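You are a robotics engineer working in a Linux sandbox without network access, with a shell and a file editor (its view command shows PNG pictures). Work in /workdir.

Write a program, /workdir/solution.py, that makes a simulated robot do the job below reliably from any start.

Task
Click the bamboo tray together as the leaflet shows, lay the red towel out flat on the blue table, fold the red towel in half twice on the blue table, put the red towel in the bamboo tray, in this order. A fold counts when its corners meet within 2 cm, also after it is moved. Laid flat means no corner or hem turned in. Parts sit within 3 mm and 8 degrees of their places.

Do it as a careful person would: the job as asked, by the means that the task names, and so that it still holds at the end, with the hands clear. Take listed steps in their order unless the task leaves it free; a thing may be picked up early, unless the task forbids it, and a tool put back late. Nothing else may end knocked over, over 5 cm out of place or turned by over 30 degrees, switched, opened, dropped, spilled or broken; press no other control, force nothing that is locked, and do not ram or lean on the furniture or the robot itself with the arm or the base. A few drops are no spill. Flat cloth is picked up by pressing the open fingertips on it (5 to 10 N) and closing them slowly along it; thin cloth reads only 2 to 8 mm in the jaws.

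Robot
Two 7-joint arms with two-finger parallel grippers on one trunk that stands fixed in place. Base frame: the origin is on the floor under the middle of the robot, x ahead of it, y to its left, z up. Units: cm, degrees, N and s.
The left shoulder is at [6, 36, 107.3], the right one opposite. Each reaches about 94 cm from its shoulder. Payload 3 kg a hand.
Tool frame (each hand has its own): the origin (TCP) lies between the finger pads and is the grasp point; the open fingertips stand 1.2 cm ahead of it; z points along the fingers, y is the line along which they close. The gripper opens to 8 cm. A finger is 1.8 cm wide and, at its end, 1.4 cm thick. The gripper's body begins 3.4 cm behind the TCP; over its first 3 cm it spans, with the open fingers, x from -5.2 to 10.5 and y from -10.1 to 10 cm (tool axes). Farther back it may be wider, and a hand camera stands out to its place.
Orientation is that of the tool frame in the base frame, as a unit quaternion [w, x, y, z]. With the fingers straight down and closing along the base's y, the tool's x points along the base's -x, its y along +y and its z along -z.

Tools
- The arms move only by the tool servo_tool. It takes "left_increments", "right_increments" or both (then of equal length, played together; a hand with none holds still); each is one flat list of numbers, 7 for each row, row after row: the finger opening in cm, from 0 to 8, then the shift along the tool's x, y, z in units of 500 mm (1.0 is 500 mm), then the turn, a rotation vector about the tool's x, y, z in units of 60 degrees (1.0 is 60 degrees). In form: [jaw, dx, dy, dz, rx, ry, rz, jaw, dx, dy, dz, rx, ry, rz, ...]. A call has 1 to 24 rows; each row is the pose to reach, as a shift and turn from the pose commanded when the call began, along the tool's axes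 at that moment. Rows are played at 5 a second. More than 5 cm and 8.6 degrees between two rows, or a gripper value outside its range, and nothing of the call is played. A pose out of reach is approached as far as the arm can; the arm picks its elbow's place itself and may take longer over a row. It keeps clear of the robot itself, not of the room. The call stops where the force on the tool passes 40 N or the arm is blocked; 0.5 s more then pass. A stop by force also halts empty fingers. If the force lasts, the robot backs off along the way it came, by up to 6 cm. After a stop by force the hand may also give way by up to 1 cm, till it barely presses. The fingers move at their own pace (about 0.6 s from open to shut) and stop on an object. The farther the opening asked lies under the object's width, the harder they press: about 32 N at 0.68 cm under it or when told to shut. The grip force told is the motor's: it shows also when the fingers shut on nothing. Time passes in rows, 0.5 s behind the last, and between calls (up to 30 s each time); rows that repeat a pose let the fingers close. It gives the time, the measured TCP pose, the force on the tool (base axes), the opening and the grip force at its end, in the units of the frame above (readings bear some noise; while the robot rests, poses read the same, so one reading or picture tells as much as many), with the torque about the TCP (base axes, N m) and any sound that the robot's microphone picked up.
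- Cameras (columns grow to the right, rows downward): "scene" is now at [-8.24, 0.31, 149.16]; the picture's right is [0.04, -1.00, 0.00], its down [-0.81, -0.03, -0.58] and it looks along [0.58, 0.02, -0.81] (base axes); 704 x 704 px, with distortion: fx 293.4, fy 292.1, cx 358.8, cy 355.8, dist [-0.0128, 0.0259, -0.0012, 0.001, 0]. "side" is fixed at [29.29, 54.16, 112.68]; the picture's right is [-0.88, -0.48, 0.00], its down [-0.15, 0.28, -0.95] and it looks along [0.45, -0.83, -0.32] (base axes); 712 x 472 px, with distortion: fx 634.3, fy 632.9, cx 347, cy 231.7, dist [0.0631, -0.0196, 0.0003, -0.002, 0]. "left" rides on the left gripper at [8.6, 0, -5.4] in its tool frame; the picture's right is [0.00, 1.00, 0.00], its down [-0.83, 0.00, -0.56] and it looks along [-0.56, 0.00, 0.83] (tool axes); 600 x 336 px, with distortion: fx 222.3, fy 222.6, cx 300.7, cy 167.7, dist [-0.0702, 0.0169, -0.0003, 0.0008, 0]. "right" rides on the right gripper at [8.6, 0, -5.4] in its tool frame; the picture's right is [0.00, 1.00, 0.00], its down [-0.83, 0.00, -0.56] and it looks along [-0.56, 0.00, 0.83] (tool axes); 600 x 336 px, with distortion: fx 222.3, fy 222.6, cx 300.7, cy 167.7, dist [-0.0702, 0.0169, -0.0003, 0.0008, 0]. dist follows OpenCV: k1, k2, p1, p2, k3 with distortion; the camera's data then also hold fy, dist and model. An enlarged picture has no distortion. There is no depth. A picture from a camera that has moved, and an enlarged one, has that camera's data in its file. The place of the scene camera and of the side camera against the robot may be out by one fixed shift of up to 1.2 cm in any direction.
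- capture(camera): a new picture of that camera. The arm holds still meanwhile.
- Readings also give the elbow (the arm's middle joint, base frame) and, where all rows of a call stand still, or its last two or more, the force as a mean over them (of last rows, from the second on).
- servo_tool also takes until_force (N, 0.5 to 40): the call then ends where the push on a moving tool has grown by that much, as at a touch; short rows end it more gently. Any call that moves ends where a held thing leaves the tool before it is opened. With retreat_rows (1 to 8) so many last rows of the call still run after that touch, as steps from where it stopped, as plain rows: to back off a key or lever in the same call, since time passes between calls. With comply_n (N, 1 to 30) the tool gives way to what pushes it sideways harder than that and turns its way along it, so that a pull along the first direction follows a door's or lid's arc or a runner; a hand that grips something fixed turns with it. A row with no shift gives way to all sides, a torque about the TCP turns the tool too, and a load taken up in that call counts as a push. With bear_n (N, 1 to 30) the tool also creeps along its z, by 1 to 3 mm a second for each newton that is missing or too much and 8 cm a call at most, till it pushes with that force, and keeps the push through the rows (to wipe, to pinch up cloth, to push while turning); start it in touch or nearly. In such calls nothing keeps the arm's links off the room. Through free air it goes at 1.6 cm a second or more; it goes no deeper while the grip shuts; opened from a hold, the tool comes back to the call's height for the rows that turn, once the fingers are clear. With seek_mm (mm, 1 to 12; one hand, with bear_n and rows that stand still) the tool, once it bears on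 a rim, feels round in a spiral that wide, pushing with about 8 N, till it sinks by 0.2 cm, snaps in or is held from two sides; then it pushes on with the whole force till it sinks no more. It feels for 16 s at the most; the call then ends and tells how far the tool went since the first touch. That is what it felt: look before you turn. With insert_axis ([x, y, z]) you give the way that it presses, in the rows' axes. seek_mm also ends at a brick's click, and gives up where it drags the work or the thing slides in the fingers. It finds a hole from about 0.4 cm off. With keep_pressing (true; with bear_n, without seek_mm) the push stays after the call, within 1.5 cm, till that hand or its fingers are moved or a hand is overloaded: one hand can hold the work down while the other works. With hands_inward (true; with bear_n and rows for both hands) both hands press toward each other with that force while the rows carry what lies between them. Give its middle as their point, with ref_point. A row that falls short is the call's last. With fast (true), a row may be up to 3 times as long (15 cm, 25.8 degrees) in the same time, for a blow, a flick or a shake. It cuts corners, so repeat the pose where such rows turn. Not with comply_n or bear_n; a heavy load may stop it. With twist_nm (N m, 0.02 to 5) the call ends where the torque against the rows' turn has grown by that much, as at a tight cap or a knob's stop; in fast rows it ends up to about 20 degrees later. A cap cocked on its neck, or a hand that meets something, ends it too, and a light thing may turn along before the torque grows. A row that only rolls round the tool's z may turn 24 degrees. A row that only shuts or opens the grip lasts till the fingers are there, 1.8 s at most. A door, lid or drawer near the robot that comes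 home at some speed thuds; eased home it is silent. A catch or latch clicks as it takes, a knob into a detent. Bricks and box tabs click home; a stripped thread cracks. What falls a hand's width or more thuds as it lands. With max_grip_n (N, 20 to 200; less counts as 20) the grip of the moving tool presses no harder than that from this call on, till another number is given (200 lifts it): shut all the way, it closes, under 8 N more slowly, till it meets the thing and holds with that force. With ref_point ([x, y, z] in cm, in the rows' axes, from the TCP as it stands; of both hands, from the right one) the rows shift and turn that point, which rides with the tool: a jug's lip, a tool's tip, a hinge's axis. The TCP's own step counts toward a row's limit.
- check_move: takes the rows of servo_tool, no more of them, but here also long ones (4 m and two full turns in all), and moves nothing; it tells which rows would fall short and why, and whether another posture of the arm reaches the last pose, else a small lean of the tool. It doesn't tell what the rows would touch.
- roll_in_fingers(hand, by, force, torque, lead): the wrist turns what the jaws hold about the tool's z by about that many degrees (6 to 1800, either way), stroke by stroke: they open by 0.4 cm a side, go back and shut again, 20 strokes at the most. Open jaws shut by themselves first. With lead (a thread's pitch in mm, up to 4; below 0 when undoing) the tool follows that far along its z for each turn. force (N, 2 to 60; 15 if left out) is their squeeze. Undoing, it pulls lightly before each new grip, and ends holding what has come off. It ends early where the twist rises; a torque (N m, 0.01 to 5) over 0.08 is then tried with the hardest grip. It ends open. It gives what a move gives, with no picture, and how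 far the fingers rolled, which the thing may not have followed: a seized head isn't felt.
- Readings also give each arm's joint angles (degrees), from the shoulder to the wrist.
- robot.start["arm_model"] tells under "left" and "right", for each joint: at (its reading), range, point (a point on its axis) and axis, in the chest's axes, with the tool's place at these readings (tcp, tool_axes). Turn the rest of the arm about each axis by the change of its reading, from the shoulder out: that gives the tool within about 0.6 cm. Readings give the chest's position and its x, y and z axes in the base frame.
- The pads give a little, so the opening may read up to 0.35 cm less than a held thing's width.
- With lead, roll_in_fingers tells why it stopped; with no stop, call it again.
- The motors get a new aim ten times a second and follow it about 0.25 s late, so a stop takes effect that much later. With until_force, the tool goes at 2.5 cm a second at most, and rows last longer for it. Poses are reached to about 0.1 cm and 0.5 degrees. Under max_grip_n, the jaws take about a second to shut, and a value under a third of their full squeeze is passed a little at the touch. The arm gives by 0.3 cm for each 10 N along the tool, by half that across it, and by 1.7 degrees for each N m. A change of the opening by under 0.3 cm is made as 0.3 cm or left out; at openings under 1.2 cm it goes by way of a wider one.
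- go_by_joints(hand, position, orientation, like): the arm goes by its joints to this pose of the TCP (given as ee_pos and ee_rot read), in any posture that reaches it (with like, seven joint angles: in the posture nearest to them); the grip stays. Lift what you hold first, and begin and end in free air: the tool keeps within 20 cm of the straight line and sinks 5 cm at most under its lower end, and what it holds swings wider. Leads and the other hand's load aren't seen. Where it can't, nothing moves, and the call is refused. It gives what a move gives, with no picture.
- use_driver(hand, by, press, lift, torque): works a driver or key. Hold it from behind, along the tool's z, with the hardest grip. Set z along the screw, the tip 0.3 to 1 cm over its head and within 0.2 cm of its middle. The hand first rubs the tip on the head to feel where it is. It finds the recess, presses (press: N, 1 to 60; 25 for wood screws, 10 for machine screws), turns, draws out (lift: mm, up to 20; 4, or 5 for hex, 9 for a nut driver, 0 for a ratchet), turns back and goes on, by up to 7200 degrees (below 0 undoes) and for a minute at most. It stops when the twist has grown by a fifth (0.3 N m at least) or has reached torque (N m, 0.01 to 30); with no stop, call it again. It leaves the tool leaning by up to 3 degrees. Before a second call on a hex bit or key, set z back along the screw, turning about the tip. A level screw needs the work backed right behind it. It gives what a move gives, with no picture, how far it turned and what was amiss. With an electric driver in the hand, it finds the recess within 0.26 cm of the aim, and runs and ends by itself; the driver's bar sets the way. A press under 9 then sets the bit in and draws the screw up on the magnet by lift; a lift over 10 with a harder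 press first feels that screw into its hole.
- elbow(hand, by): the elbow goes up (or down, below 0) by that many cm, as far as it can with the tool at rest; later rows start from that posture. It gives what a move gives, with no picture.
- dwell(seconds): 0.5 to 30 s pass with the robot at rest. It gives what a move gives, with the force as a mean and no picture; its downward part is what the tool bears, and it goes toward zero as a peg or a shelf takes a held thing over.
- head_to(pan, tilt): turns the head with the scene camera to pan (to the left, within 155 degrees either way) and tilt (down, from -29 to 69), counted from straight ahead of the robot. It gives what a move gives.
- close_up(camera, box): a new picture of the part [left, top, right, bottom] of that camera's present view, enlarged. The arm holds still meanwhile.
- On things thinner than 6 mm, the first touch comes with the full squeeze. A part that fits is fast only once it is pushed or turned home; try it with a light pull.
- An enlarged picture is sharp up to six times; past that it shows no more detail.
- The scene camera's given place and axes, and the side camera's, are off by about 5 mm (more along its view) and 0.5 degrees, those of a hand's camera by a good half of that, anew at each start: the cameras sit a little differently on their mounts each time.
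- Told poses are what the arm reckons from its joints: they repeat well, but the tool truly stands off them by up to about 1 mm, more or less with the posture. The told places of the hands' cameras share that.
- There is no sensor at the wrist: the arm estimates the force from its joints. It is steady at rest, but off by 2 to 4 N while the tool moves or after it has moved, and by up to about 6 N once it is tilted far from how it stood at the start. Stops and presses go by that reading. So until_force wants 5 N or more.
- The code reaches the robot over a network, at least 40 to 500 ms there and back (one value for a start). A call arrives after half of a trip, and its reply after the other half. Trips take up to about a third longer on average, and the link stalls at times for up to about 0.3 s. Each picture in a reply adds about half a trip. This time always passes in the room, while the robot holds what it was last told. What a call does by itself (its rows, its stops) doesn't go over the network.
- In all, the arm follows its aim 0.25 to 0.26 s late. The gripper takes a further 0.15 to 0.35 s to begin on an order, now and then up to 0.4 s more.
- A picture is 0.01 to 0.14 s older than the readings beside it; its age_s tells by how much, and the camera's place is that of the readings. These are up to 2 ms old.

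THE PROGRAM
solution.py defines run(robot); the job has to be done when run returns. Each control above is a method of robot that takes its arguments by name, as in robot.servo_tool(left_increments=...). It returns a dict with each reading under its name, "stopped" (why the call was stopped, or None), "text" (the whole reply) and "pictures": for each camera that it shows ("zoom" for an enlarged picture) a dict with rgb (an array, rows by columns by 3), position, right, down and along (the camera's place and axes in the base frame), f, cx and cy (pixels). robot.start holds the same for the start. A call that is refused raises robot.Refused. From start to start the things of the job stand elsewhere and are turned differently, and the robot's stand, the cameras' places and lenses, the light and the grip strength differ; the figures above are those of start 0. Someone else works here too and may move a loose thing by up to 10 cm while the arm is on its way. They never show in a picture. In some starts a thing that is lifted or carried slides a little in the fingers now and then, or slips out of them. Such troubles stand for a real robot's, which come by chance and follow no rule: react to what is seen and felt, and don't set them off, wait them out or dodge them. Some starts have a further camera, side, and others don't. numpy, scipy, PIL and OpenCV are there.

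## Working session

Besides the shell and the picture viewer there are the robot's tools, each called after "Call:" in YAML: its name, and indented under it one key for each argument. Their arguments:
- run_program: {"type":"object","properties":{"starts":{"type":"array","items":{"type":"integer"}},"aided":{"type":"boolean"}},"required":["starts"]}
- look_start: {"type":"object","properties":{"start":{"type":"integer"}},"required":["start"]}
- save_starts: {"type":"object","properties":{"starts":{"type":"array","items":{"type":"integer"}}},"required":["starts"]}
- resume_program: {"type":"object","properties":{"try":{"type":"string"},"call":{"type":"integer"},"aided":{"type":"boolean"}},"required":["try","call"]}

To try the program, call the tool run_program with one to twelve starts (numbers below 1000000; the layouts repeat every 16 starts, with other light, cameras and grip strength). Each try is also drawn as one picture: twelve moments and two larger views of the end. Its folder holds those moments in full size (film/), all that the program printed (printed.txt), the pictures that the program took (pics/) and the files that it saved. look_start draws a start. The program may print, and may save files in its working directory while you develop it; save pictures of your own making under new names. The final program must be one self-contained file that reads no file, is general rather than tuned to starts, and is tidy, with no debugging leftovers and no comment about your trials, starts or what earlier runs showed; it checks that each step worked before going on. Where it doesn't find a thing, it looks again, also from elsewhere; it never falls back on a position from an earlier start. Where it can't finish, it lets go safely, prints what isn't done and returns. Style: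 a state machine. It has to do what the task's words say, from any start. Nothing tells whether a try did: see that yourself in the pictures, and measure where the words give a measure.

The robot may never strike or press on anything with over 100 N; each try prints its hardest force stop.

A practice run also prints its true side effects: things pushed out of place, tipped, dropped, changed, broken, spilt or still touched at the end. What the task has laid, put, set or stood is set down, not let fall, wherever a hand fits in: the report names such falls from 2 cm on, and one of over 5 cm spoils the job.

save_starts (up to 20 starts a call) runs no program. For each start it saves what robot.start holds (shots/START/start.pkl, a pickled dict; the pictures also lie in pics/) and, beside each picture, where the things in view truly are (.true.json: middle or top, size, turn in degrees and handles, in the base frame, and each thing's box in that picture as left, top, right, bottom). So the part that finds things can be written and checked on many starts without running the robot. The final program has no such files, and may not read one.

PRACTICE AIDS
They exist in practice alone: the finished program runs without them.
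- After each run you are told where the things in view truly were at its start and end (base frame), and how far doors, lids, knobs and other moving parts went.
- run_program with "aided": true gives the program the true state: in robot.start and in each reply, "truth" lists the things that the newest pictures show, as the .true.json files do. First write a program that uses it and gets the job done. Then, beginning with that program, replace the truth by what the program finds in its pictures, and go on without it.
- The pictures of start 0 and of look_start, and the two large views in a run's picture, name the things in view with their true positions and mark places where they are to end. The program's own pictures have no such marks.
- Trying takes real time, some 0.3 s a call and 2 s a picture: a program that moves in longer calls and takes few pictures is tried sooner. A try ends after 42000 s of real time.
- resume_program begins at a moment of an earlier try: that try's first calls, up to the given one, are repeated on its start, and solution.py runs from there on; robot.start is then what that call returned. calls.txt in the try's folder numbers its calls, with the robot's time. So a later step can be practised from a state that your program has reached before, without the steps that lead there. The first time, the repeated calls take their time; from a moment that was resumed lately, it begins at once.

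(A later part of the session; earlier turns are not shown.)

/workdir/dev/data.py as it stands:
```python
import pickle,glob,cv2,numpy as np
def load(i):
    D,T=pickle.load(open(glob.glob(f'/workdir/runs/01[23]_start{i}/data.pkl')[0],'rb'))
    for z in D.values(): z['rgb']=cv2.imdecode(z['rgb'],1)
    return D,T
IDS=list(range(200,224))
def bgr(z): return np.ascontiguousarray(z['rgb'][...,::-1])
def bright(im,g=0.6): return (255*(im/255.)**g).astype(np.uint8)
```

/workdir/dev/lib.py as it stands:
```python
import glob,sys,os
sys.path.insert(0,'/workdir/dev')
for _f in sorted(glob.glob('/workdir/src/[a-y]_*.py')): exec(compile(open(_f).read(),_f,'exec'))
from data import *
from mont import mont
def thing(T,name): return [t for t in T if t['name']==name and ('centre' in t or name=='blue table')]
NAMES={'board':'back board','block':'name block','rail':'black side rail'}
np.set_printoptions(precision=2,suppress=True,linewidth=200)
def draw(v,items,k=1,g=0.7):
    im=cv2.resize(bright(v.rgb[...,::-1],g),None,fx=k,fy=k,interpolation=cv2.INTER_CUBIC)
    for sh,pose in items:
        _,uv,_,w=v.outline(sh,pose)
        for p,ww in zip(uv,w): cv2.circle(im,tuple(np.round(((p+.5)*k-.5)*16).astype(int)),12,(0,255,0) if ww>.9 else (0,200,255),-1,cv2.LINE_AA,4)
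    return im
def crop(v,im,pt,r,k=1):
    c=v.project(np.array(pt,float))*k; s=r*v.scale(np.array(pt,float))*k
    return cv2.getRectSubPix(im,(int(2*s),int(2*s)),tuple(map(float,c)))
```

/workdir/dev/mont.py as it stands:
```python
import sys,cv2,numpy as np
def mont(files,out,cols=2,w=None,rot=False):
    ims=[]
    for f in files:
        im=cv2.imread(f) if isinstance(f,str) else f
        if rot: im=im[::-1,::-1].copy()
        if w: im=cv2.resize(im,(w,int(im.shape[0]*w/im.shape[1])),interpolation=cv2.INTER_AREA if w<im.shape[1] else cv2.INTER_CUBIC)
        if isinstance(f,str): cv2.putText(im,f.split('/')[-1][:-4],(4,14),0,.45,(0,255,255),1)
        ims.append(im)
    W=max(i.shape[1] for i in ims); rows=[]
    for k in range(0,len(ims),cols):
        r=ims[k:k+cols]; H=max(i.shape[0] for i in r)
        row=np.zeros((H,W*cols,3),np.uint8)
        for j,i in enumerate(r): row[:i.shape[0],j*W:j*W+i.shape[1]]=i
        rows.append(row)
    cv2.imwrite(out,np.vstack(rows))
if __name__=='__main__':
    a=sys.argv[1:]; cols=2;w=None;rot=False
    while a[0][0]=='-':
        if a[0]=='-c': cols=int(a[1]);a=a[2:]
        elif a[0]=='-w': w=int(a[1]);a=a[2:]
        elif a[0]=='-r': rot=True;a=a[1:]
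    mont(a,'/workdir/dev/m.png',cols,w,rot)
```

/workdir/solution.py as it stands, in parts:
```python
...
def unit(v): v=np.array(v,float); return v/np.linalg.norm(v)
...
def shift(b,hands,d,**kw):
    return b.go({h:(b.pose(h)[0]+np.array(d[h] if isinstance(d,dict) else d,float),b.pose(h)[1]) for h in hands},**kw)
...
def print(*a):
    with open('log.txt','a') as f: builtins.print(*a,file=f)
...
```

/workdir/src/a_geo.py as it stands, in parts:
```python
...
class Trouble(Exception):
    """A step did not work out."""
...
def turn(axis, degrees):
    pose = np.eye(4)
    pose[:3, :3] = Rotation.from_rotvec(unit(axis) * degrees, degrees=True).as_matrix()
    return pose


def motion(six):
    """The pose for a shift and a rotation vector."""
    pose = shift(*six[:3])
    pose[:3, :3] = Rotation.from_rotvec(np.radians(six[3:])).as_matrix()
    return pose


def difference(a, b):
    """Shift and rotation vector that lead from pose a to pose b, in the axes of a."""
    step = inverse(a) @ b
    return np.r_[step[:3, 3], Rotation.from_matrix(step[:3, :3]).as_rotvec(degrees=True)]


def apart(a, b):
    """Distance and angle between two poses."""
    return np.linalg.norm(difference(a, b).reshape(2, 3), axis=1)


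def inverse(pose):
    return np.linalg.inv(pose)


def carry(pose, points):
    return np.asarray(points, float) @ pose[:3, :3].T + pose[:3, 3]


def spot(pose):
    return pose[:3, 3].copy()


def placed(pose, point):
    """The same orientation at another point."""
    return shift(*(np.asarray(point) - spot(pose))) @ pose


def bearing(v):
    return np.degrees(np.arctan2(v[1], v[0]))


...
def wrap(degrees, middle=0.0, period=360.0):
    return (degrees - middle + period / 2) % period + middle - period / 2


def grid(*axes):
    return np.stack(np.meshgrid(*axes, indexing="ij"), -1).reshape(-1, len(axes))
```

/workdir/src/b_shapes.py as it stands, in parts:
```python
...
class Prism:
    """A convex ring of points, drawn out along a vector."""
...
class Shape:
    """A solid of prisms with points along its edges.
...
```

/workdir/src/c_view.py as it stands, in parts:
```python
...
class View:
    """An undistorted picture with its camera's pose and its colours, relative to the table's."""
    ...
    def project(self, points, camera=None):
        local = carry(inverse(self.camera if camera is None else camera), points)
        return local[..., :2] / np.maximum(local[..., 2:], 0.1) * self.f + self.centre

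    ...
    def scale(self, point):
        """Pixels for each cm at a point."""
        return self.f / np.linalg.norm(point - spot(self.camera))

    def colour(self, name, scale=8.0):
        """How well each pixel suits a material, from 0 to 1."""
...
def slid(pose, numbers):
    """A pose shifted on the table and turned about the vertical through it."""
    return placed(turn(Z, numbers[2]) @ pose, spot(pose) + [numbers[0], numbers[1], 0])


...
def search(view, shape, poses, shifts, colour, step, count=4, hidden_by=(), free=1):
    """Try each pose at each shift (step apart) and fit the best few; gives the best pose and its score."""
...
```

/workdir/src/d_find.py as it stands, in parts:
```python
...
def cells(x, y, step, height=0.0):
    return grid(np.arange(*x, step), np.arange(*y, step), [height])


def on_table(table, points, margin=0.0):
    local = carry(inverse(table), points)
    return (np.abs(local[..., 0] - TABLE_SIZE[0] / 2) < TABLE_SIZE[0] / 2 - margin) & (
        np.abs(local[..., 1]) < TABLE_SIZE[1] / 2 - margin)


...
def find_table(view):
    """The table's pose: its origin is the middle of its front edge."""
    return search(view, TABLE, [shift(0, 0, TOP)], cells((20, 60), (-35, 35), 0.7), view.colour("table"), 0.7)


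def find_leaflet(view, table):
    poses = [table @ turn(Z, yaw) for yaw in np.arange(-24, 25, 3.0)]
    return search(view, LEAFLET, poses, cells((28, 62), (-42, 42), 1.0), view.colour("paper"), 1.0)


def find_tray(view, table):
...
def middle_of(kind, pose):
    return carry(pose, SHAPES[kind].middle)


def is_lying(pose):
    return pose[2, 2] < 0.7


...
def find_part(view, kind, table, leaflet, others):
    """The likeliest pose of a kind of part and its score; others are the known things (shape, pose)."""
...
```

```bash
cd /workdir/src; cat > e_arms.py <<'E'


# ---------------------------------------------------------------- arms

def hand_at(point, heading, lean=0.0):
    """Fingers down, the camera on the side of the heading; with lean the wrist moves to that side."""
    return shift(*point) @ turn(Z, heading) @ turn(X, 180) @ turn(Y, -lean)


def raised(pose, height):
    return shift(0, 0, height) @ pose


def shoulder(hand):
    return np.array([6.0, 36.0 * SIDE[hand], 107.3])


def slant(pose):
    """The rotation vector that tips a tool from straight down to its direction."""
    axis = np.cross(-Z, pose[:3, 2])
    return unit(axis + 1e-9 * X) * np.degrees(np.arccos(np.clip(-pose[2, 2], -1, 1)))


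def winding(hand, pose):
    """How far the wrist is wound outward from the camera facing its shoulder; about -120 to 210 is in reach."""
    upright = motion(np.r_[0, 0, 0, -slant(pose)]) @ pose
    return wrap(-SIDE[hand] * (bearing(upright[:3, 0]) - bearing(shoulder(hand) - spot(pose))), 45)


def strain(hand, pose):
    """Zero for a pose that the arm reaches with ease, about 1 at its limits."""
    stretch = np.linalg.norm(carry(pose, -21 * Z) - shoulder(hand))
    return max(0, (stretch - 72) / 5) ** 2 + max(0, (abs(winding(hand, pose) - 45) - 120) / 35) ** 2


def hand_shape(opening):
    fingers = [Prism([(-0.9, side * y, z) for y, z in ((opening / 2, TIP), (opening / 2 + 1.4, TIP),
                                                       (opening / 2 + 2.6, -3.4), (opening / 2, -3.4))], 1.8 * X)
               for side in (1, -1)]
    return Shape([box((-5.2, 5.2), (-10.1, 10.1), (-10, -3.4)), box((5, 10.5), (-2.5, 2.5), (-10, -3.4)),
                  box((-5.5, 5.5), (-5.5, 5.5), (-28, -10)), *fingers], pitch=0.8)


def gap(shape, pose, others):
    """The least distance from a shape to other things (shape, pose); below zero where they overlap."""
    least = np.inf
    for other, other_pose in others:
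        between = inverse(other_pose) @ pose
        least = min(least, other.distance(carry(between, shape.points)).min(),
                    shape.distance(carry(inverse(between), other.points)).min())
    return least


class Arms:
    """Moves the hands through poses of the base frame."""

    def __init__(self, robot):
        self.robot, self.reading = robot, robot.start
        self.jaw = dict.fromkeys(HANDS, 8.0)

    def pose(self, hand):
        pose = shift(*self.reading[hand + "_ee_pos"])
        pose[:3, :3] = Rotation.from_quat(np.roll(self.reading[hand + "_ee_rot"], -1)).as_matrix()
        return pose

    def width(self, hand):
        return self.reading[hand + "_gripper_width"]

    def force(self, hand):
        return np.array(self.reading[hand + "_wrist_force"])

    def increments(self, plan):
        return {hand + "_increments": [float(value) for jaw, pose in rows
                                       for value in (jaw, *difference(self.pose(hand), pose) / np.repeat([50, 60], 3))]
                for hand, rows in plan.items()}

    def play(self, plan, **options):
        """One call of rows (opening, pose) for each hand in the plan; tells whether it ran to its end."""
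        self.reading = self.robot.servo_tool(**self.increments(plan), **options)
        self.jaw.update({hand: rows[-1][0] for hand, rows in plan.items()})
        note(self, plan, options)  #DEV
        return not self.reading["stopped"]

    def follow(self, paths, step=4.5, jaw=None, rest=0, **options):
        """Lead hands through their lists of poses, all together; tells whether they arrived."""
        self.jaw.update({hand: jaw for hand in paths if jaw is not None})
        limits = np.array([step, 20.0 if step > 5 else 8.0])
        if step > 5:
            options["fast"] = True
        waypoints = list(zip(*paths.values()))
        while waypoints:
            now, rows = [self.pose(hand) for hand in paths], []
            for goals in waypoints:
                count = max(1, *(int(np.ceil((apart(a, b) / limits).max() - 0.05)) for a, b in zip(now, goals)))
                rows += [[a @ motion(difference(a, b) * (k + 1) / count) for a, b in zip(now, goals)]
                         for k in range(count)]
                now = goals
            rows += rows[-1:] * rest if len(rows) + rest <= 24 else []
            rows, waypoints = rows[:24], rows[24:]
            plan = {hand: [(self.jaw[hand], row[k]) for row in rows] for k, hand in enumerate(paths)}
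            if not self.play(plan, **options):
                return False
            slack = [6, 20] if waypoints else [0.8, 3]
            if any(np.any(apart(self.pose(hand), plan[hand][-1][1]) > slack) for hand in paths):
                return False
        return True

    def move(self, hand, *poses, **options):
        return self.follow({hand: poses}, **options)

    def rise(self, hands, height, **options):
        return self.follow({hand: [raised(self.pose(hand), height)] for hand in hands}, **options)

    def grip(self, hands, opening, **options):
        self.play({hand: [(opening, self.pose(hand))] for hand in hands}, **options)

    def route(self, hand, goal, height):
        """Poses up to a height, across with the wrist unwinding the way it can, and down to the goal."""
        start = self.pose(hand)
        a, b = (np.r_[spot(pose)[:2], max(height, pose[2, 3]), slant(pose), winding(hand, pose)] for pose in (start, goal))
        poses = []
        for share in np.linspace(0, 1, 4):
            state = a + (b - a) * share
            heading = bearing(shoulder(hand) - state[:3]) - SIDE[hand] * state[6]
            poses.append(motion(state[:6]) @ hand_at((0, 0, 0), heading))
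        return poses + [goal]

    def travel(self, goals, height=TOP + 16, step=9.0, jaw=None):
        """Bring hands to poses in free air, changing an arm's posture if it falls short."""
        if not self.follow({hand: self.route(hand, goal, height) for hand, goal in goals.items()}, step, jaw, rest=1):
            if self.reading["stopped"]:
                raise Trouble("a hand was stopped on its way: " + self.reading["stopped"])
        for hand, goal in goals.items():
            if np.any(apart(self.pose(hand), goal) > [0.8, 3]) and not self.move(hand, goal):
                self.rise([hand], max(0, height + 6 - self.pose(hand)[2, 3]))
                self.repose(hand, raised(goal, max(0, height + 6 - goal[2, 3])))
                if not self.move(hand, goal):
                    raise Trouble(f"the {hand} hand does not reach its goal")

    def repose(self, hand, goal, like=None):
        """Go to a pose by the joints, which frees an arm from an awkward posture."""
        w_last = Rotation.from_matrix(goal[:3, :3]).as_quat()
        try:
            self.reading = self.robot.go_by_joints(hand=hand, position=spot(goal).tolist(),
                                                   orientation=np.roll(w_last, 1).tolist(), **({"like": like} if like else {}))
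            note(self, {}, "joints")  #DEV
        except self.robot.Refused as refusal:
            raise Trouble(f"the {hand} arm finds no posture: {refusal}")

    def park(self, hands=HANDS, jaw=None):
        """Take hands out to the sides, clear of the table and of the scene camera's view."""
        self.travel({hand: hand_at((35, 50 * SIDE[hand], 108), 180) for hand in hands}, TOP + 22, jaw=jaw)
E
cat > f_eyes.py <<'E'


# ---------------------------------------------------------------- cameras

class Eyes:
    """Takes pictures and keeps what is learnt about each camera: its mounting error and the table's tint."""

    def __init__(self, robot, arms):
        self.robot, self.arms = robot, arms
        self.error = {camera: np.zeros(6) for camera in ("scene", *HANDS)}
        self.tint, self.full = {}, dict(robot.start["pictures"])

    def aim_head(self):
        self.robot.head_to(pan=0, tilt=42)
        self.full["scene"] = self.robot.capture(camera="scene")["pictures"]["scene"]

    def take(self, camera, corners=None):
        height, width = self.full[camera]["rgb"].shape[:2]
        corners = np.clip([0, 0, width, height] if corners is None else corners, 0, [width, height] * 2)
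        self.arms.reading = self.robot.close_up(camera=camera, box=[int(value) for value in corners])
        view = View(self.arms.reading["pictures"]["zoom"], self.error[camera], self.tint.get(camera))
        self.tint[camera] = view.tint
        keep(self, camera, view)  #DEV
        return view

    def scene(self, x, y):
        """The scene camera's view of a stretch of the table."""
        uv = View(self.full["scene"], self.error["scene"], np.zeros(2)).project(grid(x, y, (TOP, TOP + 6)))
        return self.take("scene", np.r_[uv.min(0), uv.max(0)])

    def hand(self, hand):
        return self.take(hand, (70, 0, 530, 258))


def looking_at(point, distance, heading, lean):
    """The pose of a hand whose camera has a point in the middle of its picture."""
    pose = hand_at((0, 0, 0), heading, lean)
    return placed(pose, np.asarray(point) - carry(pose, np.array([8.6, 0, -5.4]) + distance * np.array([-0.67, 0, 0.74])))
E
cat > ../dev/devtools.py <<'E'
import builtins, pickle, os, traceback
np.set_printoptions(precision=2,suppress=True,linewidth=220)
LOGT=[0]
def log(*a):
    with open('log.txt','a') as f: builtins.print('%6.1f'%LOGT[0],*['%.2f'%x if isinstance(x,(float,np.floating)) else x for x in a],file=f)
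def extra(r): return [l for l in r['text'].split('\n') if l and not l.startswith(('left_','right_','t:','chest','head','left j','right j','truth'))]
def note(arms,plan,options):
    r=arms.reading; LOGT[0]=r['t']; e=extra(r)
    bad=[(h,apart(arms.pose(h),rows[-1][1])) for h,rows in plan.items() if np.any(apart(arms.pose(h),rows[-1][1])>[.8,3])]
    if any(k in l for l in e for k in('short','ound','lick','top','left the','slid','itself','felt')) or r['stopped'] or bad or options=='joints':
        log('     !',options,r['stopped'],e,bad,[(h,r[h+'_ee_pos'],np.round(r[h+'_joint angles']).astype(int).tolist()) for h in (plan or HANDS)])
TRUTH={}; NPIC=[0]
def keep(eyes,camera,view):
    r=eyes.arms.reading; LOGT[0]=r['t']; NPIC[0]+=1
    z=dict(r['pictures']['zoom']); z['rgb']=cv2.imencode('.jpg',z['rgb'],[1,95])[1]
    view.n=NPIC[0]; view.truth=r.get('truth',[])
    with open('views.pkl','ab') as f: pickle.dump(dict(n=NPIC[0],t=r['t'],camera=camera,pic=z,error=eyes.error[camera],tint=view.tint,truth=view.truth,pose={h:eyes.arms.pose(h) for h in HANDS},width={h:eyes.arms.width(h) for h in HANDS}),f)
DEVNAMES={'board':'back board','block':'name block','rail':'black side rail','tray':'bamboo tray'}
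def versus(view,kind,pose):
    sh=TRAY if kind=='tray' else SHAPES[kind]; c=carry(pose,(sh.low+sh.high)/2+[0,0,.38*(kind=='tray')])
    ts=[t for t in view.truth if t['name']==DEVNAMES[kind] and 'centre' in t]
    if not ts: return ''
    t=min(ts,key=lambda t:np.linalg.norm(t['centre']-c))
    return 'err %s yaw %.1f tilt %s/%.1f'%(pose[:3,:3].T@(c-t['centre']),wrap(bearing(pose[:,0])-t['yaw']-90*(kind in('rail','tray')),0,180),t['tilt'],np.degrees(np.arccos(np.clip(pose[2,2],-1,1))))
def true_towel(view):
    for t in view.truth:
        if t['name']=='red towel': return np.array(t['own_corners']),t['top_z'],t['lies_open']
E
cat > ../dev/build.py <<'E'
"""build.py [final] [extra dev files...]"""
import sys,glob,re
a=sys.argv[1:]; src=''.join(open(f).read() for f in sorted(glob.glob('/workdir/src/[a-z]_*.py')))
if a[:1]==['final']: src=''.join(l for l in src.splitlines(True) if '#DEV' not in l)
else: src+='\n'+''.join(open('/workdir/dev/'+f).read()+'\n' for f in ['devtools.py']+a)
compile(src,'solution.py','exec'); open('/workdir/solution.py','w').write(src)
E
cat > g_tray.py <<'E'


# ---------------------------------------------------------------- the tray

SLOT_DEPTH = 2.0
# The leaflet's steps: the part and where it sits in the tray's frame.
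SITES = [("board", shift(15.4, 0, RIM - SLOT_DEPTH) @ turn(Z, 90)),
         ("block", shift(-15.4, 0, RIM - SLOT_DEPTH) @ turn(Z, 90)),
         ("rail", shift(0, 11.7, RIM)),
         ("rail", shift(0, -11.7, RIM))]
ENTRY = {"board": SLOT_DEPTH, "block": SLOT_DEPTH, "rail": 0.8}     # way from first touch to home
SURE = 1.0                                                          # score of a part that is seen well
HALF_TURN = turn(Z, 180)
BEHIND_LEAFLET = Shape([Prism([(0, -21, 0), (15.1, -21, 26.4), (20, -21, 26.4), (20, -21, 0)], 42 * Y)], pitch=1.0)


def top_grip(kind, along=0.0):
    """The tool in the frame of a standing part that it holds from above."""
    return hand_at((along, 0, SHAPES[kind].high[2] - 0.5), 0)


class Assembly:
    """The states that click the parts into the tray. The right hand does the work, the left helps."""

    def __init__(self, arms, eyes):
        self.arms, self.eyes = arms, eyes
        self.table = self.leaflet = self.tray = None
        self.seated = []            # indices of the sites that are done
        self.loose = []             # (kind, pose) of the parts on the table, the next one first
        self.held = None            # pose of the held part in the frame of the right tool

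    @property
    def step(self):
        return min(set(range(len(SITES))) - set(self.seated))

    @property
    def kind(self):
        return SITES[self.step][0]

    def tray_things(self, tray=None):
        tray = self.tray if tray is None else tray
        return [(TRAY, tray)] + [(SHAPES[SITES[k][0]], tray @ SITES[k][1]) for k in self.seated]

    def surroundings(self, loose):
        return [(BEHIND_LEAFLET, self.leaflet)] + [(SHAPES[kind], pose) for kind, pose in loose]

    def own_hand(self):
        return hand_shape(self.arms.width("right")), self.arms.pose("right")

    def look_round(self):
        """Find the table, the leaflet and the tray with the scene camera."""
        self.arms.park(jaw=8.0)
        self.eyes.aim_head()
        for _ in range(3):
            view = self.eyes.scene((26, 118), (-84, 74))
            self.table, table_score = find_table(view)
            self.leaflet, _ = find_leaflet(view, self.table)
            self.tray, tray_score = find_tray(view, self.table)
            log("table", table_score, spot(self.table), "tray", tray_score)  #DEV
            if table_score > 0.5 and tray_score > SURE:
                return self.calibrate
        raise Trouble("the table and the tray are not in sight")

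    def tray_in(self, view, reach, hidden_by=()):
        """Follow the tray to where a hand's view shows it."""
        poses = [self.tray @ turn(Z, yaw) for yaw in (0, -1.5, 1.5, -3, 3)]
        shifts = cells((-reach, reach + 0.1), (-reach, reach + 0.1), 0.25)
        pose, score = search(view, TRAY, poses, shifts, view.colour("tray"), 0.25, 1, hidden_by)
        log("  tray in view", view.n, score, difference(self.tray, pose)[[0, 1, 5]], versus(view, "tray", pose))  #DEV
        return pose if score > 0.8 else None

    def calibrate(self):
        """Learn the mounting errors of the right hand's camera and the scene camera from the tray."""
        views, middle = [], np.minimum(spot(self.tray), [66, 99, 99])
        for distance, heading, lean, aside in ((36, 180, -12, (0, 6)), (24, 100, -15, (0, 0)),
                                               (24, 260, -15, (0, 0)), (16, 330, -5, (-8, 0))):
            self.arms.travel({"right": looking_at(middle + [*aside, RIM], distance, heading, lean)})
            views.append((self.eyes.hand("right"), [self.own_hand()]))
        self.tray = self.tray_in(views[0][0], 3.0, views[0][1])
        if self.tray is None:
            return self.look_round
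        numbers, shares = fit(lambda n: [(view, view.told @ motion(n[:6]), TRAY, slid(self.tray, n[6:]), hidden)
                                         for view, hidden in views],
                              np.array([0.3, 0.3, 0.5, 0.35, 0.35, 0.35, 1, 1, 2]), (16, 10, 6, 4, 2.5, 1.5))
        log("calibrated", numbers[:6], np.array(shares), versus(views[0][0], "tray", slid(self.tray, numbers[6:])))  #DEV
        if min(shares) < 0.5:
            return self.look_round
        self.eyes.error["right"], self.tray = numbers[:6], slid(self.tray, numbers[6:])
        self.arms.park(["right"])
        view = self.eyes.scene((26, 118), (-84, 74))
        numbers, shares = fit(lambda n: [(view, view.told @ motion(n[:6]), shape, pose, ()) for shape, pose in
                                         ((TRAY, self.tray), (TABLE, slid(self.table, n[6:])))],
                              np.array([0.9, 0.9, 0.9, 0.5, 0.5, 0.5, 2, 2, 0.2]), (9, 6, 4, 2.5, 1.5))
        log("scene", numbers[:6], np.array(shares), spot(slid(self.table, numbers[6:])))  #DEV
        if shares[0] < 0.5:
            return self.look_round
        self.eyes.error["scene"], self.table = numbers[:6], slid(self.table, numbers[6:])
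        view.camera = view.told @ motion(numbers[:6])
        self.leaflet, _ = find_leaflet(view, self.table)
        return self.find_parts

    def parts_in(self, view):
        """The loose parts that a view shows, as (kind, pose, score)."""
        found, known = [], self.tray_things()
        for kind in sorted((SITES[k][0] for k in range(len(SITES)) if k not in self.seated), key="block".__eq__):
            pose, score = find_part(view, kind, self.table, self.leaflet, known)
            log("  seen", view.n, kind, score, *(() if pose is None else (spot(pose), is_lying(pose), versus(view, kind, pose))))  #DEV
            if score > 0.7:
                found.append((kind, pose, score))
                known = known + [(SHAPES[kind], pose)]
        return found

    def find_parts(self):
        """Find the loose parts, from the scene camera and, if the next one does not show well, from the hand."""
        self.arms.park()
        front = self.table[0, 3]
        found = self.parts_in(self.eyes.scene((front, front + 48), (-42, 24)))
        for heading in (270, 200):
            best = max((item for item in found if item[0] == self.kind), key=lambda item: item[2], default=None)
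            if best and best[2] > SURE:
                self.loose = [best[:2]] + [item[:2] for item in found if item is not best]
                return self.draw_tray_near
            if self.kind == "rail":
                raise Trouble("covered")
            self.arms.travel({"right": looking_at((front + 24, -8, TOP), 38, heading, 0)})
            found = self.parts_in(self.eyes.hand("right"))
        raise Trouble(f"the {self.kind} is not in sight")

    def draw_tray_near(self):
        """Slide the tray toward the robot if its far side is out of easy reach."""
        def trouble(tray):
            return max(min(strain("right", tray @ site @ flip @ top_grip(kind)) for flip in (np.eye(4), HALF_TURN))
                       for kind, site in SITES)

        if trouble(self.tray) > 0.05:
            options = [(3 * trouble(tray) + 0.02 * np.linalg.norm(way), tray)
                       for way in cells((-20, 0), (-6, 7), 2.0) for tray in [shift(*way) @ self.tray]
                       if on_table(self.table, carry(tray, TRAY.prisms[0].corners), 1).all()]
            for _, tray in sorted(options, key=lambda item: item[0]):
                if self.way_is_clear(tray):
                    self.slide_tray(tray)
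                    break
        return self.pick

    def way_is_clear(self, goal):
        way = difference(self.tray, goal)
        least = min(1.5, gap(TRAY, self.tray, self.surroundings(self.loose)) - 0.1)
        return all(gap(TRAY, self.tray @ motion(way * share), self.surroundings(self.loose)) > least
                   for share in np.linspace(0.1, 1, 10))

    def slide_tray(self, goal):
        """Take the tray by a side (its rail, once that is on) and slide it to a pose."""
        arms, railed = self.arms, len(self.seated) == len(SITES)
        grips = [shift(0, side * 11.7, 0) @ hand_at((0, 0, RIM + (3.1 if railed else -0.2)), heading)
                 for side in (1, -1) for heading in (0, 180)]
        swing = wrap(bearing(goal[:3, 0]) - bearing(self.tray[:3, 0]))
        others = self.surroundings(self.loose)

        def cost(grip):
            wound = abs(winding("right", goal @ grip) - winding("right", self.tray @ grip) - swing) > 120
            return 9 * wound + sum(strain("right", tray @ grip) + max(0, 1 - gap(hand_shape(4), tray @ grip, others))
                                   for tray in (self.tray, goal))

        grip = min(grips, key=cost)
        arms.travel({"right": raised(self.tray @ grip, 9)}, jaw=4.5)
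        self.tray = self.refind_tray()
        if not arms.move("right", raised(self.tray @ grip, 4), self.tray @ grip, step=2.5):
            raise Trouble("the hand does not get down to the tray")
        arms.grip(["right"], 0)
        if abs(arms.width("right") - 1.5) > 0.4:
            raise Trouble("the tray is not in the fingers")
        way = np.r_[spot(goal)[:2] - spot(self.tray)[:2], swing]
        arms.move("right", *(slid(self.tray, way * share) @ grip for share in np.linspace(0.1, 1, 10)), step=2)
        self.tray = slid(self.tray, way)
        arms.grip(["right"], 4.5)
        arms.rise(["right"], 9)
        self.tray = self.refind_tray()

    def refind_tray(self, carried=()):
        """The tray's pose from the right hand's view of it."""
        hidden = [self.own_hand(), *carried, *self.tray_things()[1:]]
        pose = self.tray_in(self.eyes.hand("right"), 2.0, hidden)
        if pose is None:
            raise Trouble("the tray is not where it was")
        return pose

    def plan_grasp(self, pose):
        """The best way to take the next part: the tool's pose, the opening, and the part's pose in the tool."""
        kind, lying = self.kind, is_lying(pose)
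        shape, others = SHAPES[kind], self.surroundings(self.loose[1:]) + self.tray_things()
        middle, heading = middle_of(kind, pose), bearing(pose[:3, 0])
        opening = {"rail": 3.6, "board": 7.6, "block": 6.6}[kind] if lying else 3.6
        hand, options = hand_shape(opening), []
        for flip, along, lean, tilt in itertools.product((0, 180), (0, 1.2, -1.2, 2.4, -2.4), (0, 10, -10, 20, -20),
                                                         (0, 8, -8, 16, -16, 24, -24, 32, -32)):
            if lying and (along < 0 or lean < 0 or abs(tilt) > 16):
                continue
            height = middle[2] - shape.high[1] + TIP + 0.15 if lying else pose[2, 3] + shape.high[2] - 0.5
            height += 0.9 * abs(np.sin(np.radians(lean))) + lying * (opening / 2 + 1.4) * abs(np.sin(np.radians(tilt))) / 2
            square = hand_at((*middle[:2], height), heading + flip) @ shift(along, 0, 0)
            tool = square @ turn(X, tilt) @ turn(Y, -lean)
            cost = strain("right", tool) + abs(along) / shape.high[0] + abs(lean) / 50 + abs(tilt) / 30
            options.append((cost + abs(winding("right", tool)) / 2000, tool, inverse(square @ turn(Y, -lean)) @ pose))
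        best = (np.inf, None, None)
        for cost, tool, held in sorted(options, key=lambda item: item[0]):
            if cost >= best[0]:
                break
            room = min(gap(hand, tool, others), carry(tool, hand.prisms[0].corners)[:, 2].min() - TOP)
            cost += 2 * max(0, 1.2 - room) + 5 * max(0, 0.3 - room)
            if cost < best[0]:
                best = (cost, tool, held)
                self.dev = (cost, room)  #DEV
        log("  grasp", np.array(self.dev), spot(best[1]), slant(best[1]), winding("right", best[1]))  #DEV
        return best[1], opening, best[2]

    def pick(self):
        """Look at the next part from close by, take it and lift it."""
        arms, kind, pose = self.arms, self.kind, self.loose[0][1]
        tool, opening, _ = self.plan_grasp(pose)
        aside = tool[:3, 1] * np.sign(tool[:3, 1] @ (shoulder("right") - spot(tool))) * [1, 1, 0]
        arms.travel({"right": shift(*(4.5 * aside + 9 * Z)) @ tool}, jaw=opening)
        view = self.eyes.hand("right")
        hidden = [self.own_hand()] + [(SHAPES[other], at) for other, at in self.loose[1:]]
        poses = [slid(pose, (0, 0, yaw)) for yaw in range(-12, 13, 3)]
        pose, score = search(view, SHAPES[kind], poses, cells((-2, 2.1), (-2, 2.1), 0.25),
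                             view.colour(kind, view.scale(spot(pose))), 0.25, 2, hidden)
        log("  close", view.n, score, difference(self.loose[0][1], pose), versus(view, kind, pose))  #DEV
        if score < 0.75:
            return self.find_parts
        tool, opening, held = self.plan_grasp(pose)
        above = tool @ shift(0, 0, -5)
        arms.travel({"right": above}, height=above[2, 3] + 4, step=4.5)
        if not arms.move("right", tool, step=1.5, until_force=10):
            raise Trouble(f"the fingers do not get down round the {kind}")
        arms.grip(["right"], 0)
        across = {"rail": 1.0}.get(kind, SHAPES[kind].high[2]) if is_lying(pose) else 2 * SHAPES[kind].high[1]
        log("  gripped", arms.width("right"), arms.reading["right_finger_force"], arms.force("right"))  #DEV
        if abs(arms.width("right") - across) > 0.35:
            raise Trouble(f"the {kind} is not squarely in the fingers")
        self.held = held
        arms.move("right", raised(tool, 1.5), raised(shift(*(aside * 1.5)) @ tool, 9), step=3)
        return self.stand_up if is_lying(pose) else self.insert

    def stand_up(self):
        """Turn a lying part upright: the left hand takes its end and rolls it, the right takes it anew."""
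        arms, kind = self.arms, self.kind
        shape = SHAPES[kind]
        way = np.sign(self.held[0, 0])                       # the part's x along the tool's x, or against it
        level = hand_at((self.table[0, 3] + 15, -6, TOP + 17), -75)
        flat = motion(np.r_[0, 0, 0, 0, np.degrees(np.arcsin(way * self.held[2, 0])), 0])
        arms.travel({"right": level @ flat}, step=6)
        self.look_at_held()  #DEV
        part = arms.pose("right") @ self.held @ (np.eye(4) if way > 0 else HALF_TURN)
        reach = shape.high[0] - 1.1
        hold = shift(-reach, 0, 2.7 if kind == "rail" else shape.middle[2]) @ turn(Y, 90) @ HALF_TURN
        roll = -90 * np.sign(part[:3, 2] @ np.cross(level[:3, 0], Z))
        lying = part @ shift(*shape.middle) @ turn(X, -4 * np.sign(part[2, 1]) * (kind == "rail")) @ shift(*-shape.middle)
        left = lying @ hold
        ready = turn(left[:3, 2], roll) @ left
        ready = placed(ready, spot(left) - 12 * left[:3, 2])
        arms.travel({"left": hand_at(spot(ready) + [0, 12, 8], 180)}, jaw=4.5)
        if not (arms.move("left", ready, step=9) and arms.move("left", left @ shift(0, 0, -5), step=9)
                and arms.move("left", left, step=2.5, rest=1)):
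            raise Trouble("the left hand does not reach the part")
        arms.grip(["left"], 0)
        log("  left holds", arms.width("left"), arms.force("left"), arms.force("right"))  #DEV
        if abs(arms.width("left") - 2 * shape.high[1]) > 0.35:
            raise Trouble(f"the left hand has missed the {kind}")
        arms.grip(["right"], 8.0)
        self.held = None
        upright = placed(ready, spot(left))
        right = upright @ inverse(hold) @ top_grip(kind, max(0, 4.5 - reach))
        arms.move("right", raised(right, 4))
        arms.move("left", upright, step=9, rest=1)
        self.eyes.hand("right")  #DEV
        arms.move("right", right, jaw=4.0, step=1.5, rest=1)
        arms.grip(["right"], 0)
        log("  right holds", arms.width("right"), arms.force("left"), arms.force("right"))  #DEV
        if abs(arms.width("right") - 2 * shape.high[1]) > 0.35:
            raise Trouble(f"the right hand has missed the {kind}")
        self.held = inverse(arms.pose("right")) @ arms.pose("left") @ inverse(hold)
        arms.grip(["left"], 4.5)
        arms.move("left", upright @ shift(0, 0, -10), hand_at(spot(ready) + [0, 12, 8], 180), step=9)
        return self.insert

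    def look_at_held(self):
        view = self.eyes.hand("right")
        log("  held", view.n, versus(view, self.kind, self.arms.pose("right") @ self.held))  #DEV
        pickle.dump((view.n, self.kind, self.held, self.tray), open("held.pkl", "ab"))  #DEV
        return view

    def insert(self):
        """Bring the held part over its place, ease it in and press it home."""
        arms, kind = self.arms, self.kind
        sites = [(k, site @ flip) for k, (other, site) in enumerate(SITES) for flip in (np.eye(4), HALF_TURN)
                 if other == kind and k not in self.seated]

        def cost(item):
            tool = self.tray @ item[1] @ inverse(self.held)
            crowded = max(0, 1 - gap(hand_shape(2), tool, self.surroundings(self.loose[1:])))
            return strain("right", tool) + 3 * crowded + abs(winding("right", tool) - winding("right", arms.pose("right"))) / 900

        index, site = min(sites, key=cost)
        inward = unit((spot(self.tray) - spot(self.tray @ site)) * [1, 1, 0])
        entry = ENTRY[kind]
        arms.travel({"right": shift(*(3.5 * inward + (entry + 2.5) * Z)) @ self.tray @ site @ inverse(self.held)},
                    height=TOP + 13, step=6)
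        view = self.look_at_held()
        hidden = [self.own_hand(), (SHAPES[kind], arms.pose("right") @ self.held), *self.tray_things()[1:]]
        self.tray = self.tray_in(view, 2.0, hidden)
        home = self.tray @ site @ inverse(self.held)
        arms.move("right", raised(home, entry + 1.5), raised(home, entry + 0.4), step=2, rest=2)
        log("  over", difference(raised(home, entry + 0.4), arms.pose("right")), arms.force("right"))  #DEV
        self.look_at_held()  #DEV
        arms.move("right", raised(home, -0.5), step=0.3, until_force=6)
        log("  eased", arms.pose("right")[2, 3] - home[2, 3], arms.force("right"), extra(arms.reading))  #DEV
        down = arms.pose("right")[:3, :3].T @ -Z
        if arms.pose("right")[2, 3] - home[2, 3] > entry - 0.25:
            arms.play({"right": [(0, arms.pose("right"))] * 3}, bear_n=12, seek_mm=4, insert_axis=down.tolist())
            log("  sought", difference(home, arms.pose("right")), arms.force("right"), extra(arms.reading))  #DEV
        for _ in range(3):
            arms.move("right", raised(arms.pose("right"), -0.8), step=0.15)
            log("  pressed", arms.pose("right")[2, 3] - home[2, 3], arms.force("right"), extra(arms.reading))  #DEV
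            if arms.reading["stopped"]:
                break
        arms.grip(["right"], 4.0)
        arms.rise(["right"], 8)
        view = self.eyes.hand("right")  #DEV
        log("  seated", view.n, versus(view, kind, self.tray @ site), versus(view, "tray", self.tray))  #DEV
        self.held, self.loose = None, self.loose[1:]
        self.seated.append(index)
        if len(self.seated) == len(SITES):
            return None
        return self.find_parts
E
cat > ../dev/x1.py <<'E'
def run(robot):
    arms=Arms(robot); eyes=Eyes(robot,arms); job=Assembly(arms,eyes); state=job.look_round
    try:
        for _ in range(25):
            log('==',state.__name__); state=state()
            if not state: break
    except Exception as e: log(traceback.format_exc())
E
cd ../dev; python3 build.py x1.py
```

```text
(no output)
```

Call:
run_program:
  starts: [2,9,13]
  aided: true

```text
start 2: the program ran to its end; ended at 5 s after 4 calls; force stops 0; side effects: none; picture: runs/014_start2/film.png
truly, at the start (base frame, cm): bamboo tray middle [66.9, -37.5, 75.7], turned 35.0 degrees; back board middle [64.8, -7.1, 76.6], turned -109.0 degrees; name block middle [71.9, -3.6, 76.2], turned -118.0 degrees; black side rail middle [50.4, -4.5, 74.8], turned 86.0 degrees; black side rail middle [49.9, -11.4, 74.8], turned 86.0 degrees; red towel middle [63.8, 24.8, 74.1], its own corners [[45.8, -0.7, 74.1], [81.2, -0.6, 74.1], [81.4, 49.2, 74.1], [45.9, 49.3, 74.1]], 100% lying open; blue table top [76.5, 0.0, 74.0], turned -90.0 degrees; bamboo tray top [66.9, -37.5, 74.6], turned 35.0 degrees; leaflet middle [100.6, -0.8, 87.3], turned -90.0 degrees
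truly, at the end (base frame, cm): bamboo tray middle [66.9, -37.5, 75.7], turned 35.0 degrees; back board middle [64.8, -7.1, 76.6], turned -109.0 degrees; name block middle [71.9, -3.6, 76.2], turned -118.0 degrees; black side rail middle [50.4, -4.5, 74.8], turned 86.0 degrees; black side rail middle [49.9, -11.4, 74.8], turned 86.0 degrees; red towel middle [63.8, 24.8, 74.1], its own corners [[45.8, -0.7, 74.1], [81.2, -0.6, 74.1], [81.4, 49.2, 74.1], [45.9, 49.3, 74.1]], 100% lying open; blue table top [76.5, 0.0, 74.0], turned -90.0 degrees; bamboo tray top [66.9, -37.5, 74.6], turned 35.0 degrees

start 9: the program ran to its end; ended at 6 s after 4 calls; force stops 0; side effects: none; picture: runs/014_start9/film.png
truly, at the start (base frame, cm): bamboo tray middle [68.0, -25.5, 75.7], turned -89.0 degrees; back board middle [76.1, 1.5, 76.6], turned -78.0 degrees; name block middle [71.4, -9.1, 76.1], turned -176.0 degrees; black side rail middle [64.1, 10.3, 74.8], turned 99.0 degrees; black side rail middle [51.6, -5.8, 75.7], turned -83.0 degrees; red towel middle [64.0, 25.1, 75.9], its own corners [[54.6, 35.2, 76.2], [56.1, 15.4, 74.1], [75.0, 17.7, 74.5], [75.1, 31.8, 74.1]], 23% lying open; blue table top [76.5, 5.0, 74.0], turned -90.0 degrees; bamboo tray top [68.0, -25.5, 74.6], turned -89.0 degrees; leaflet middle [91.2, 11.2, 87.3], turned -93.0 degrees
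truly, at the end (base frame, cm): bamboo tray middle [68.0, -25.5, 75.7], turned -89.0 degrees; back board middle [76.1, 1.5, 76.6], turned -78.0 degrees; name block middle [71.4, -9.1, 76.1], turned -176.0 degrees; black side rail middle [64.1, 10.3, 74.8], turned 99.0 degrees; black side rail middle [51.6, -5.8, 75.7], turned -83.0 degrees; red towel middle [64.0, 25.1, 75.9], its own corners [[54.6, 35.2, 76.2], [56.1, 15.4, 74.1], [75.0, 17.7, 74.5], [75.1, 31.8, 74.1]], 23% lying open; blue table top [76.5, 5.0, 74.0], turned -90.0 degrees; bamboo tray top [68.0, -25.5, 74.6], turned -89.0 degrees

start 13: the program ran to its end; ended at 4 s after 4 calls; force stops 0; side effects: none; picture: runs/014_start13/film.png
truly, at the start (base frame, cm): bamboo tray middle [68.3, -33.5, 75.7], turned -17.0 degrees; back board middle [77.5, -0.6, 76.6], turned -86.0 degrees; name block middle [74.1, 3.6, 76.1], turned 92.0 degrees; black side rail middle [56.3, 10.6, 74.8], turned -84.0 degrees; black side rail middle [56.9, -6.3, 74.8], turned -111.0 degrees; red towel middle [64.0, 25.1, 75.9], its own corners [[54.6, 35.2, 76.2], [56.1, 15.4, 74.1], [75.0, 17.8, 74.5], [75.1, 31.8, 74.1]], 23% lying open; blue table top [76.5, 5.0, 74.0], turned -90.0 degrees; bamboo tray top [68.3, -33.5, 74.6], turned -17.0 degrees; leaflet middle [90.5, 8.6, 87.3], turned -91.0 degrees
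truly, at the end (base frame, cm): bamboo tray middle [68.3, -33.5, 75.7], turned -17.0 degrees; back board middle [77.5, -0.6, 76.6], turned -86.0 degrees; name block middle [74.1, 3.6, 76.1], turned 92.0 degrees; black side rail middle [56.3, 10.6, 74.8], turned -84.0 degrees; black side rail middle [56.9, -6.3, 74.8], turned -111.0 degrees; red towel middle [64.0, 25.1, 75.9], its own corners [[54.6, 35.2, 76.2], [56.1, 15.4, 74.1], [75.0, 17.8, 74.5], [75.1, 31.8, 74.1]], 23% lying open; blue table top [76.5, 5.0, 74.0], turned -90.0 degrees; bamboo tray top [68.3, -33.5, 74.6], turned -17.0 degrees
```

```bash
cd /workdir; tail -8 runs/014_start2/log.txt; cat runs/014_start2/calls.txt | cut -c1-200
```

```text
  File "solution.py", line 677, in take
    keep(self, camera, view)  #DEV
    ~~~~^^^^^^^^^^^^^^^^^^^^
  File "solution.py", line 1041, in keep
    r=eyes.arms.reading; LOGT[0]=r['t']; NPIC[0]+=1
                                 ~^^^^^
KeyError: 't'

1 2.6 s servo_tool
2 4.0 s head_to
3 4.5 s capture
4 5.1 s close_up
```

```bash
cd /workdir; python3 - <<'E'
s=open('src/f_eyes.py').read()
s=s.replace('''        self.arms.reading = self.robot.close_up(camera=camera, box=[int(value) for value in corners])
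        view = View(self.arms.reading["pictures"]["zoom"],''','''        reply = self.robot.close_up(camera=camera, box=[int(value) for value in corners])
        view = View(reply["pictures"]["zoom"],''').replace("keep(self, camera, view)","keep(self, camera, view, reply)")
s=s.replace('''        return self.take(hand, (70''','''        self.arms.reading = self.robot.dwell(seconds=0.5)
        return self.take(hand, (70''')
open('src/f_eyes.py','w').write(s)
s=open('dev/devtools.py').read()
s=s.replace("def keep(eyes,camera,view):\n    r=eyes.arms.reading; LOGT[0]=r['t'];","def keep(eyes,camera,view,r):\n    LOGT[0]=eyes.arms.reading['t'];").replace("t=r['t'],camera","t=LOGT[0],camera")
open('dev/devtools.py','w').write(s)
E
python3 dev/build.py x1.py; wc -l solution.py
```

```text
1064 solution.py
```

Call:
run_program:
  starts: [2]
  aided: true

```text
start 2: the program ran to its end; ended at 334 s after 196 calls; force stops 0; side effects: none; picture: runs/015_start2/film.png
truly, at the start (base frame, cm): bamboo tray middle [66.9, -37.5, 75.7], turned 35.0 degrees; back board middle [64.8, -7.1, 76.6], turned -109.0 degrees; name block middle [71.9, -3.6, 76.2], turned -118.0 degrees; black side rail middle [50.4, -4.5, 74.8], turned 86.0 degrees; black side rail middle [49.9, -11.4, 74.8], turned 86.0 degrees; red towel middle [63.8, 24.8, 74.1], its own corners [[45.8, -0.7, 74.1], [81.2, -0.6, 74.1], [81.4, 49.2, 74.1], [45.9, 49.3, 74.1]], 100% lying open; blue table top [76.5, 0.0, 74.0], turned -90.0 degrees; bamboo tray top [66.9, -37.5, 74.6], turned 35.0 degrees; leaflet middle [100.6, -0.8, 87.3], turned -90.0 degrees
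truly, at the end (base frame, cm): bamboo tray middle [66.9, -37.5, 75.7], turned 35.0 degrees; back board middle [64.8, -7.1, 76.6], turned -109.0 degrees; name block middle [71.9, -3.6, 76.2], turned -118.0 degrees; black side rail middle [50.4, -4.5, 74.8], turned 86.0 degrees; black side rail middle [49.9, -11.4, 74.8], turned 86.0 degrees; red towel middle [63.8, 24.8, 74.1], its own corners [[45.8, -0.7, 74.1], [81.2, -0.6, 74.1], [81.4, 49.2, 74.1], [45.9, 49.3, 74.1]], 100% lying open; blue table top [76.5, 0.0, 74.0], turned -90.0 degrees; bamboo tray top [66.9, -37.5, 74.6], turned 35.0 degrees
```

```bash
cd /workdir; cat $(ls -d runs/* | tail -1)/log.txt | cut -c1-420
```

```text
   0.0 == look_round
   2.6 table 1.33 [40.92 -1.99 74.  ] tray 1.65
   2.6 == calibrate
  25.3   tray in view 2 0.40 [-0.69  4.19  0.  ] err [-2.14  4.31  0.03] yaw 0.6 tilt 0/0.0
  25.3 == look_round
  29.6 table 1.22 [40.93 -2.02 74.  ] tray 1.64
  29.6 == calibrate
  52.1   tray in view 7 0.40 [-0.69  4.19  0.  ] err [-2.14  4.31  0.03] yaw 0.6 tilt 0/0.0
  52.1 == look_round
  56.4 table 1.33 [40.93 -1.99 74.  ] tray 1.65
  56.4 == calibrate
  79.5   tray in view 12 0.40 [-0.69  4.19 -0.  ] err [-2.14  4.31  0.03] yaw 0.6 tilt 0/0.0
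  79.5 == look_round
  83.8 table 1.33 [40.93 -1.99 74.  ] tray 1.65
  83.8 == calibrate
 106.9   tray in view 17 0.40 [-0.69  4.19  0.  ] err [-2.14  4.31  0.03] yaw 0.6 tilt 0/0.0
 106.9 == look_round
 111.2 table 1.33 [40.93 -1.98 74.  ] tray 1.65
 111.2 == calibrate
 134.3   tray in view 22 0.40 [-0.69  4.19  0.  ] err [-2.14  4.31  0.03] yaw 0.6 tilt 0/0.0
 134.3 == look_round
 138.7 table 1.33 [40.92 -1.99 74.  ] tray 1.65
 138.7 == calibrate
 161.8   tray in view 27 0.40 [-0.69  4.19 -0.  ] err [-2.14  4.31  0.03] yaw 0.6 tilt 0/0.0
 161.8 == look_round
 166.0 table 1.33 [40.93 -1.99 74.  ] tray 1.65
 166.0 == calibrate
 189.3   tray in view 32 0.40 [-0.69  4.19 -0.  ] err [-2.14  4.31  0.03] yaw 0.6 tilt 0/0.0
 189.3 == look_round
 193.6 table 1.33 [40.92 -1.99 74.  ] tray 1.65
 193.6 == calibrate
 216.8   tray in view 37 0.40 [-0.69  4.19 -0.  ] err [-2.14  4.31  0.03] yaw 0.6 tilt 0/0.0
 216.8 == look_round
 221.0 table 1.33 [40.93 -1.99 74.  ] tray 1.65
 221.0 == calibrate
 244.6   tray in view 42 0.40 [-0.69  4.19 -0.  ] err [-2.14  4.31  0.03] yaw 0.6 tilt 0/0.0
 244.6 == look_round
 248.9 table 1.33 [40.93 -1.99 74.  ] tray 1.65
 248.9 == calibrate
 272.1   tray in view 47 0.40 [-0.69  4.19  0.  ] err [-2.14  4.31  0.03] yaw 0.6 tilt 0/0.0
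 272.1 == look_round
 276.4 table 1.33 [40.93 -1.99 74.  ] tray 1.65
 276.4 == calibrate
 299.3   tray in view 52 0.40 [-0.69  4.19  0.  ] err [-2.14  4.31  0.03] yaw 0.6 tilt 0/0.0
 299.3 == look_round
 303.5 table 1.33 [40.93 -1.99 74.  ] tray 1.65
 303.5 == calibrate
 326.6   tray in view 57 0.40 [-0.69  4.19  0.  ] err [-2.14  4.31  0.03] yaw 0.6 tilt 0/0.0
 326.6 == look_round
 330.9 table 1.33 [40.92 -1.99 74.  ] tray 1.65
```

```bash
cd /workdir/dev; cat >> lib.py <<'E'
import pickle
def lastrun(start=None):
    return sorted(glob.glob('/workdir/runs/*_start%s'%('*' if start is None else start)))[-1]
def records(run):
    out={}
    with open(run+'/views.pkl','rb') as f:
        while True:
            try: r=pickle.load(f)
            except EOFError: return out
            out[r['n']]=r
def view_of(r,error=None):
    z=dict(r['pic']); z['rgb']=cv2.imdecode(z['rgb'],1); v=View(z,r['error'] if error is None else error,r['tint']); v.truth=r['truth']; v.n=r['n']; return v
E
cat > show.py <<'E'
"""show.py start|runfolder n1 n2 ... [-w width] [-c cols]"""
from lib import *
a=sys.argv[1:]; w=500;c=3
if '-w' in a: k=a.index('-w'); w=int(a[k+1]); del a[k:k+2]
if '-c' in a: k=a.index('-c'); c=int(a[k+1]); del a[k:k+2]
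ims=[]
for x in a:
    if ':' in x:
        s,x=x.split(':'); R=records('/workdir/runs/'+s if '_' in s else lastrun(s)); tag=s
    for n in x.split(','):
        r=R[int(n)]; im=bright(cv2.imdecode(r['pic']['rgb'],1)[...,::-1],.7).copy(); cv2.putText(im,f'{tag}:{n} t={r["t"]:.0f}',(4,18),0,.6,(0,255,255),2); ims.append(im)
mont(ims,'/workdir/dev/m.png',c,w)
E
python3 show.py 2:2,3,4,5 -c 2; python3 -c "
from lib import *
R=records(lastrun(2)); print([R[k]['tint'] for k in (1,2)])"
```

```text
[array([-0.07, -0.01], dtype=float32), array([-0.12, -0.01], dtype=float32)]
```

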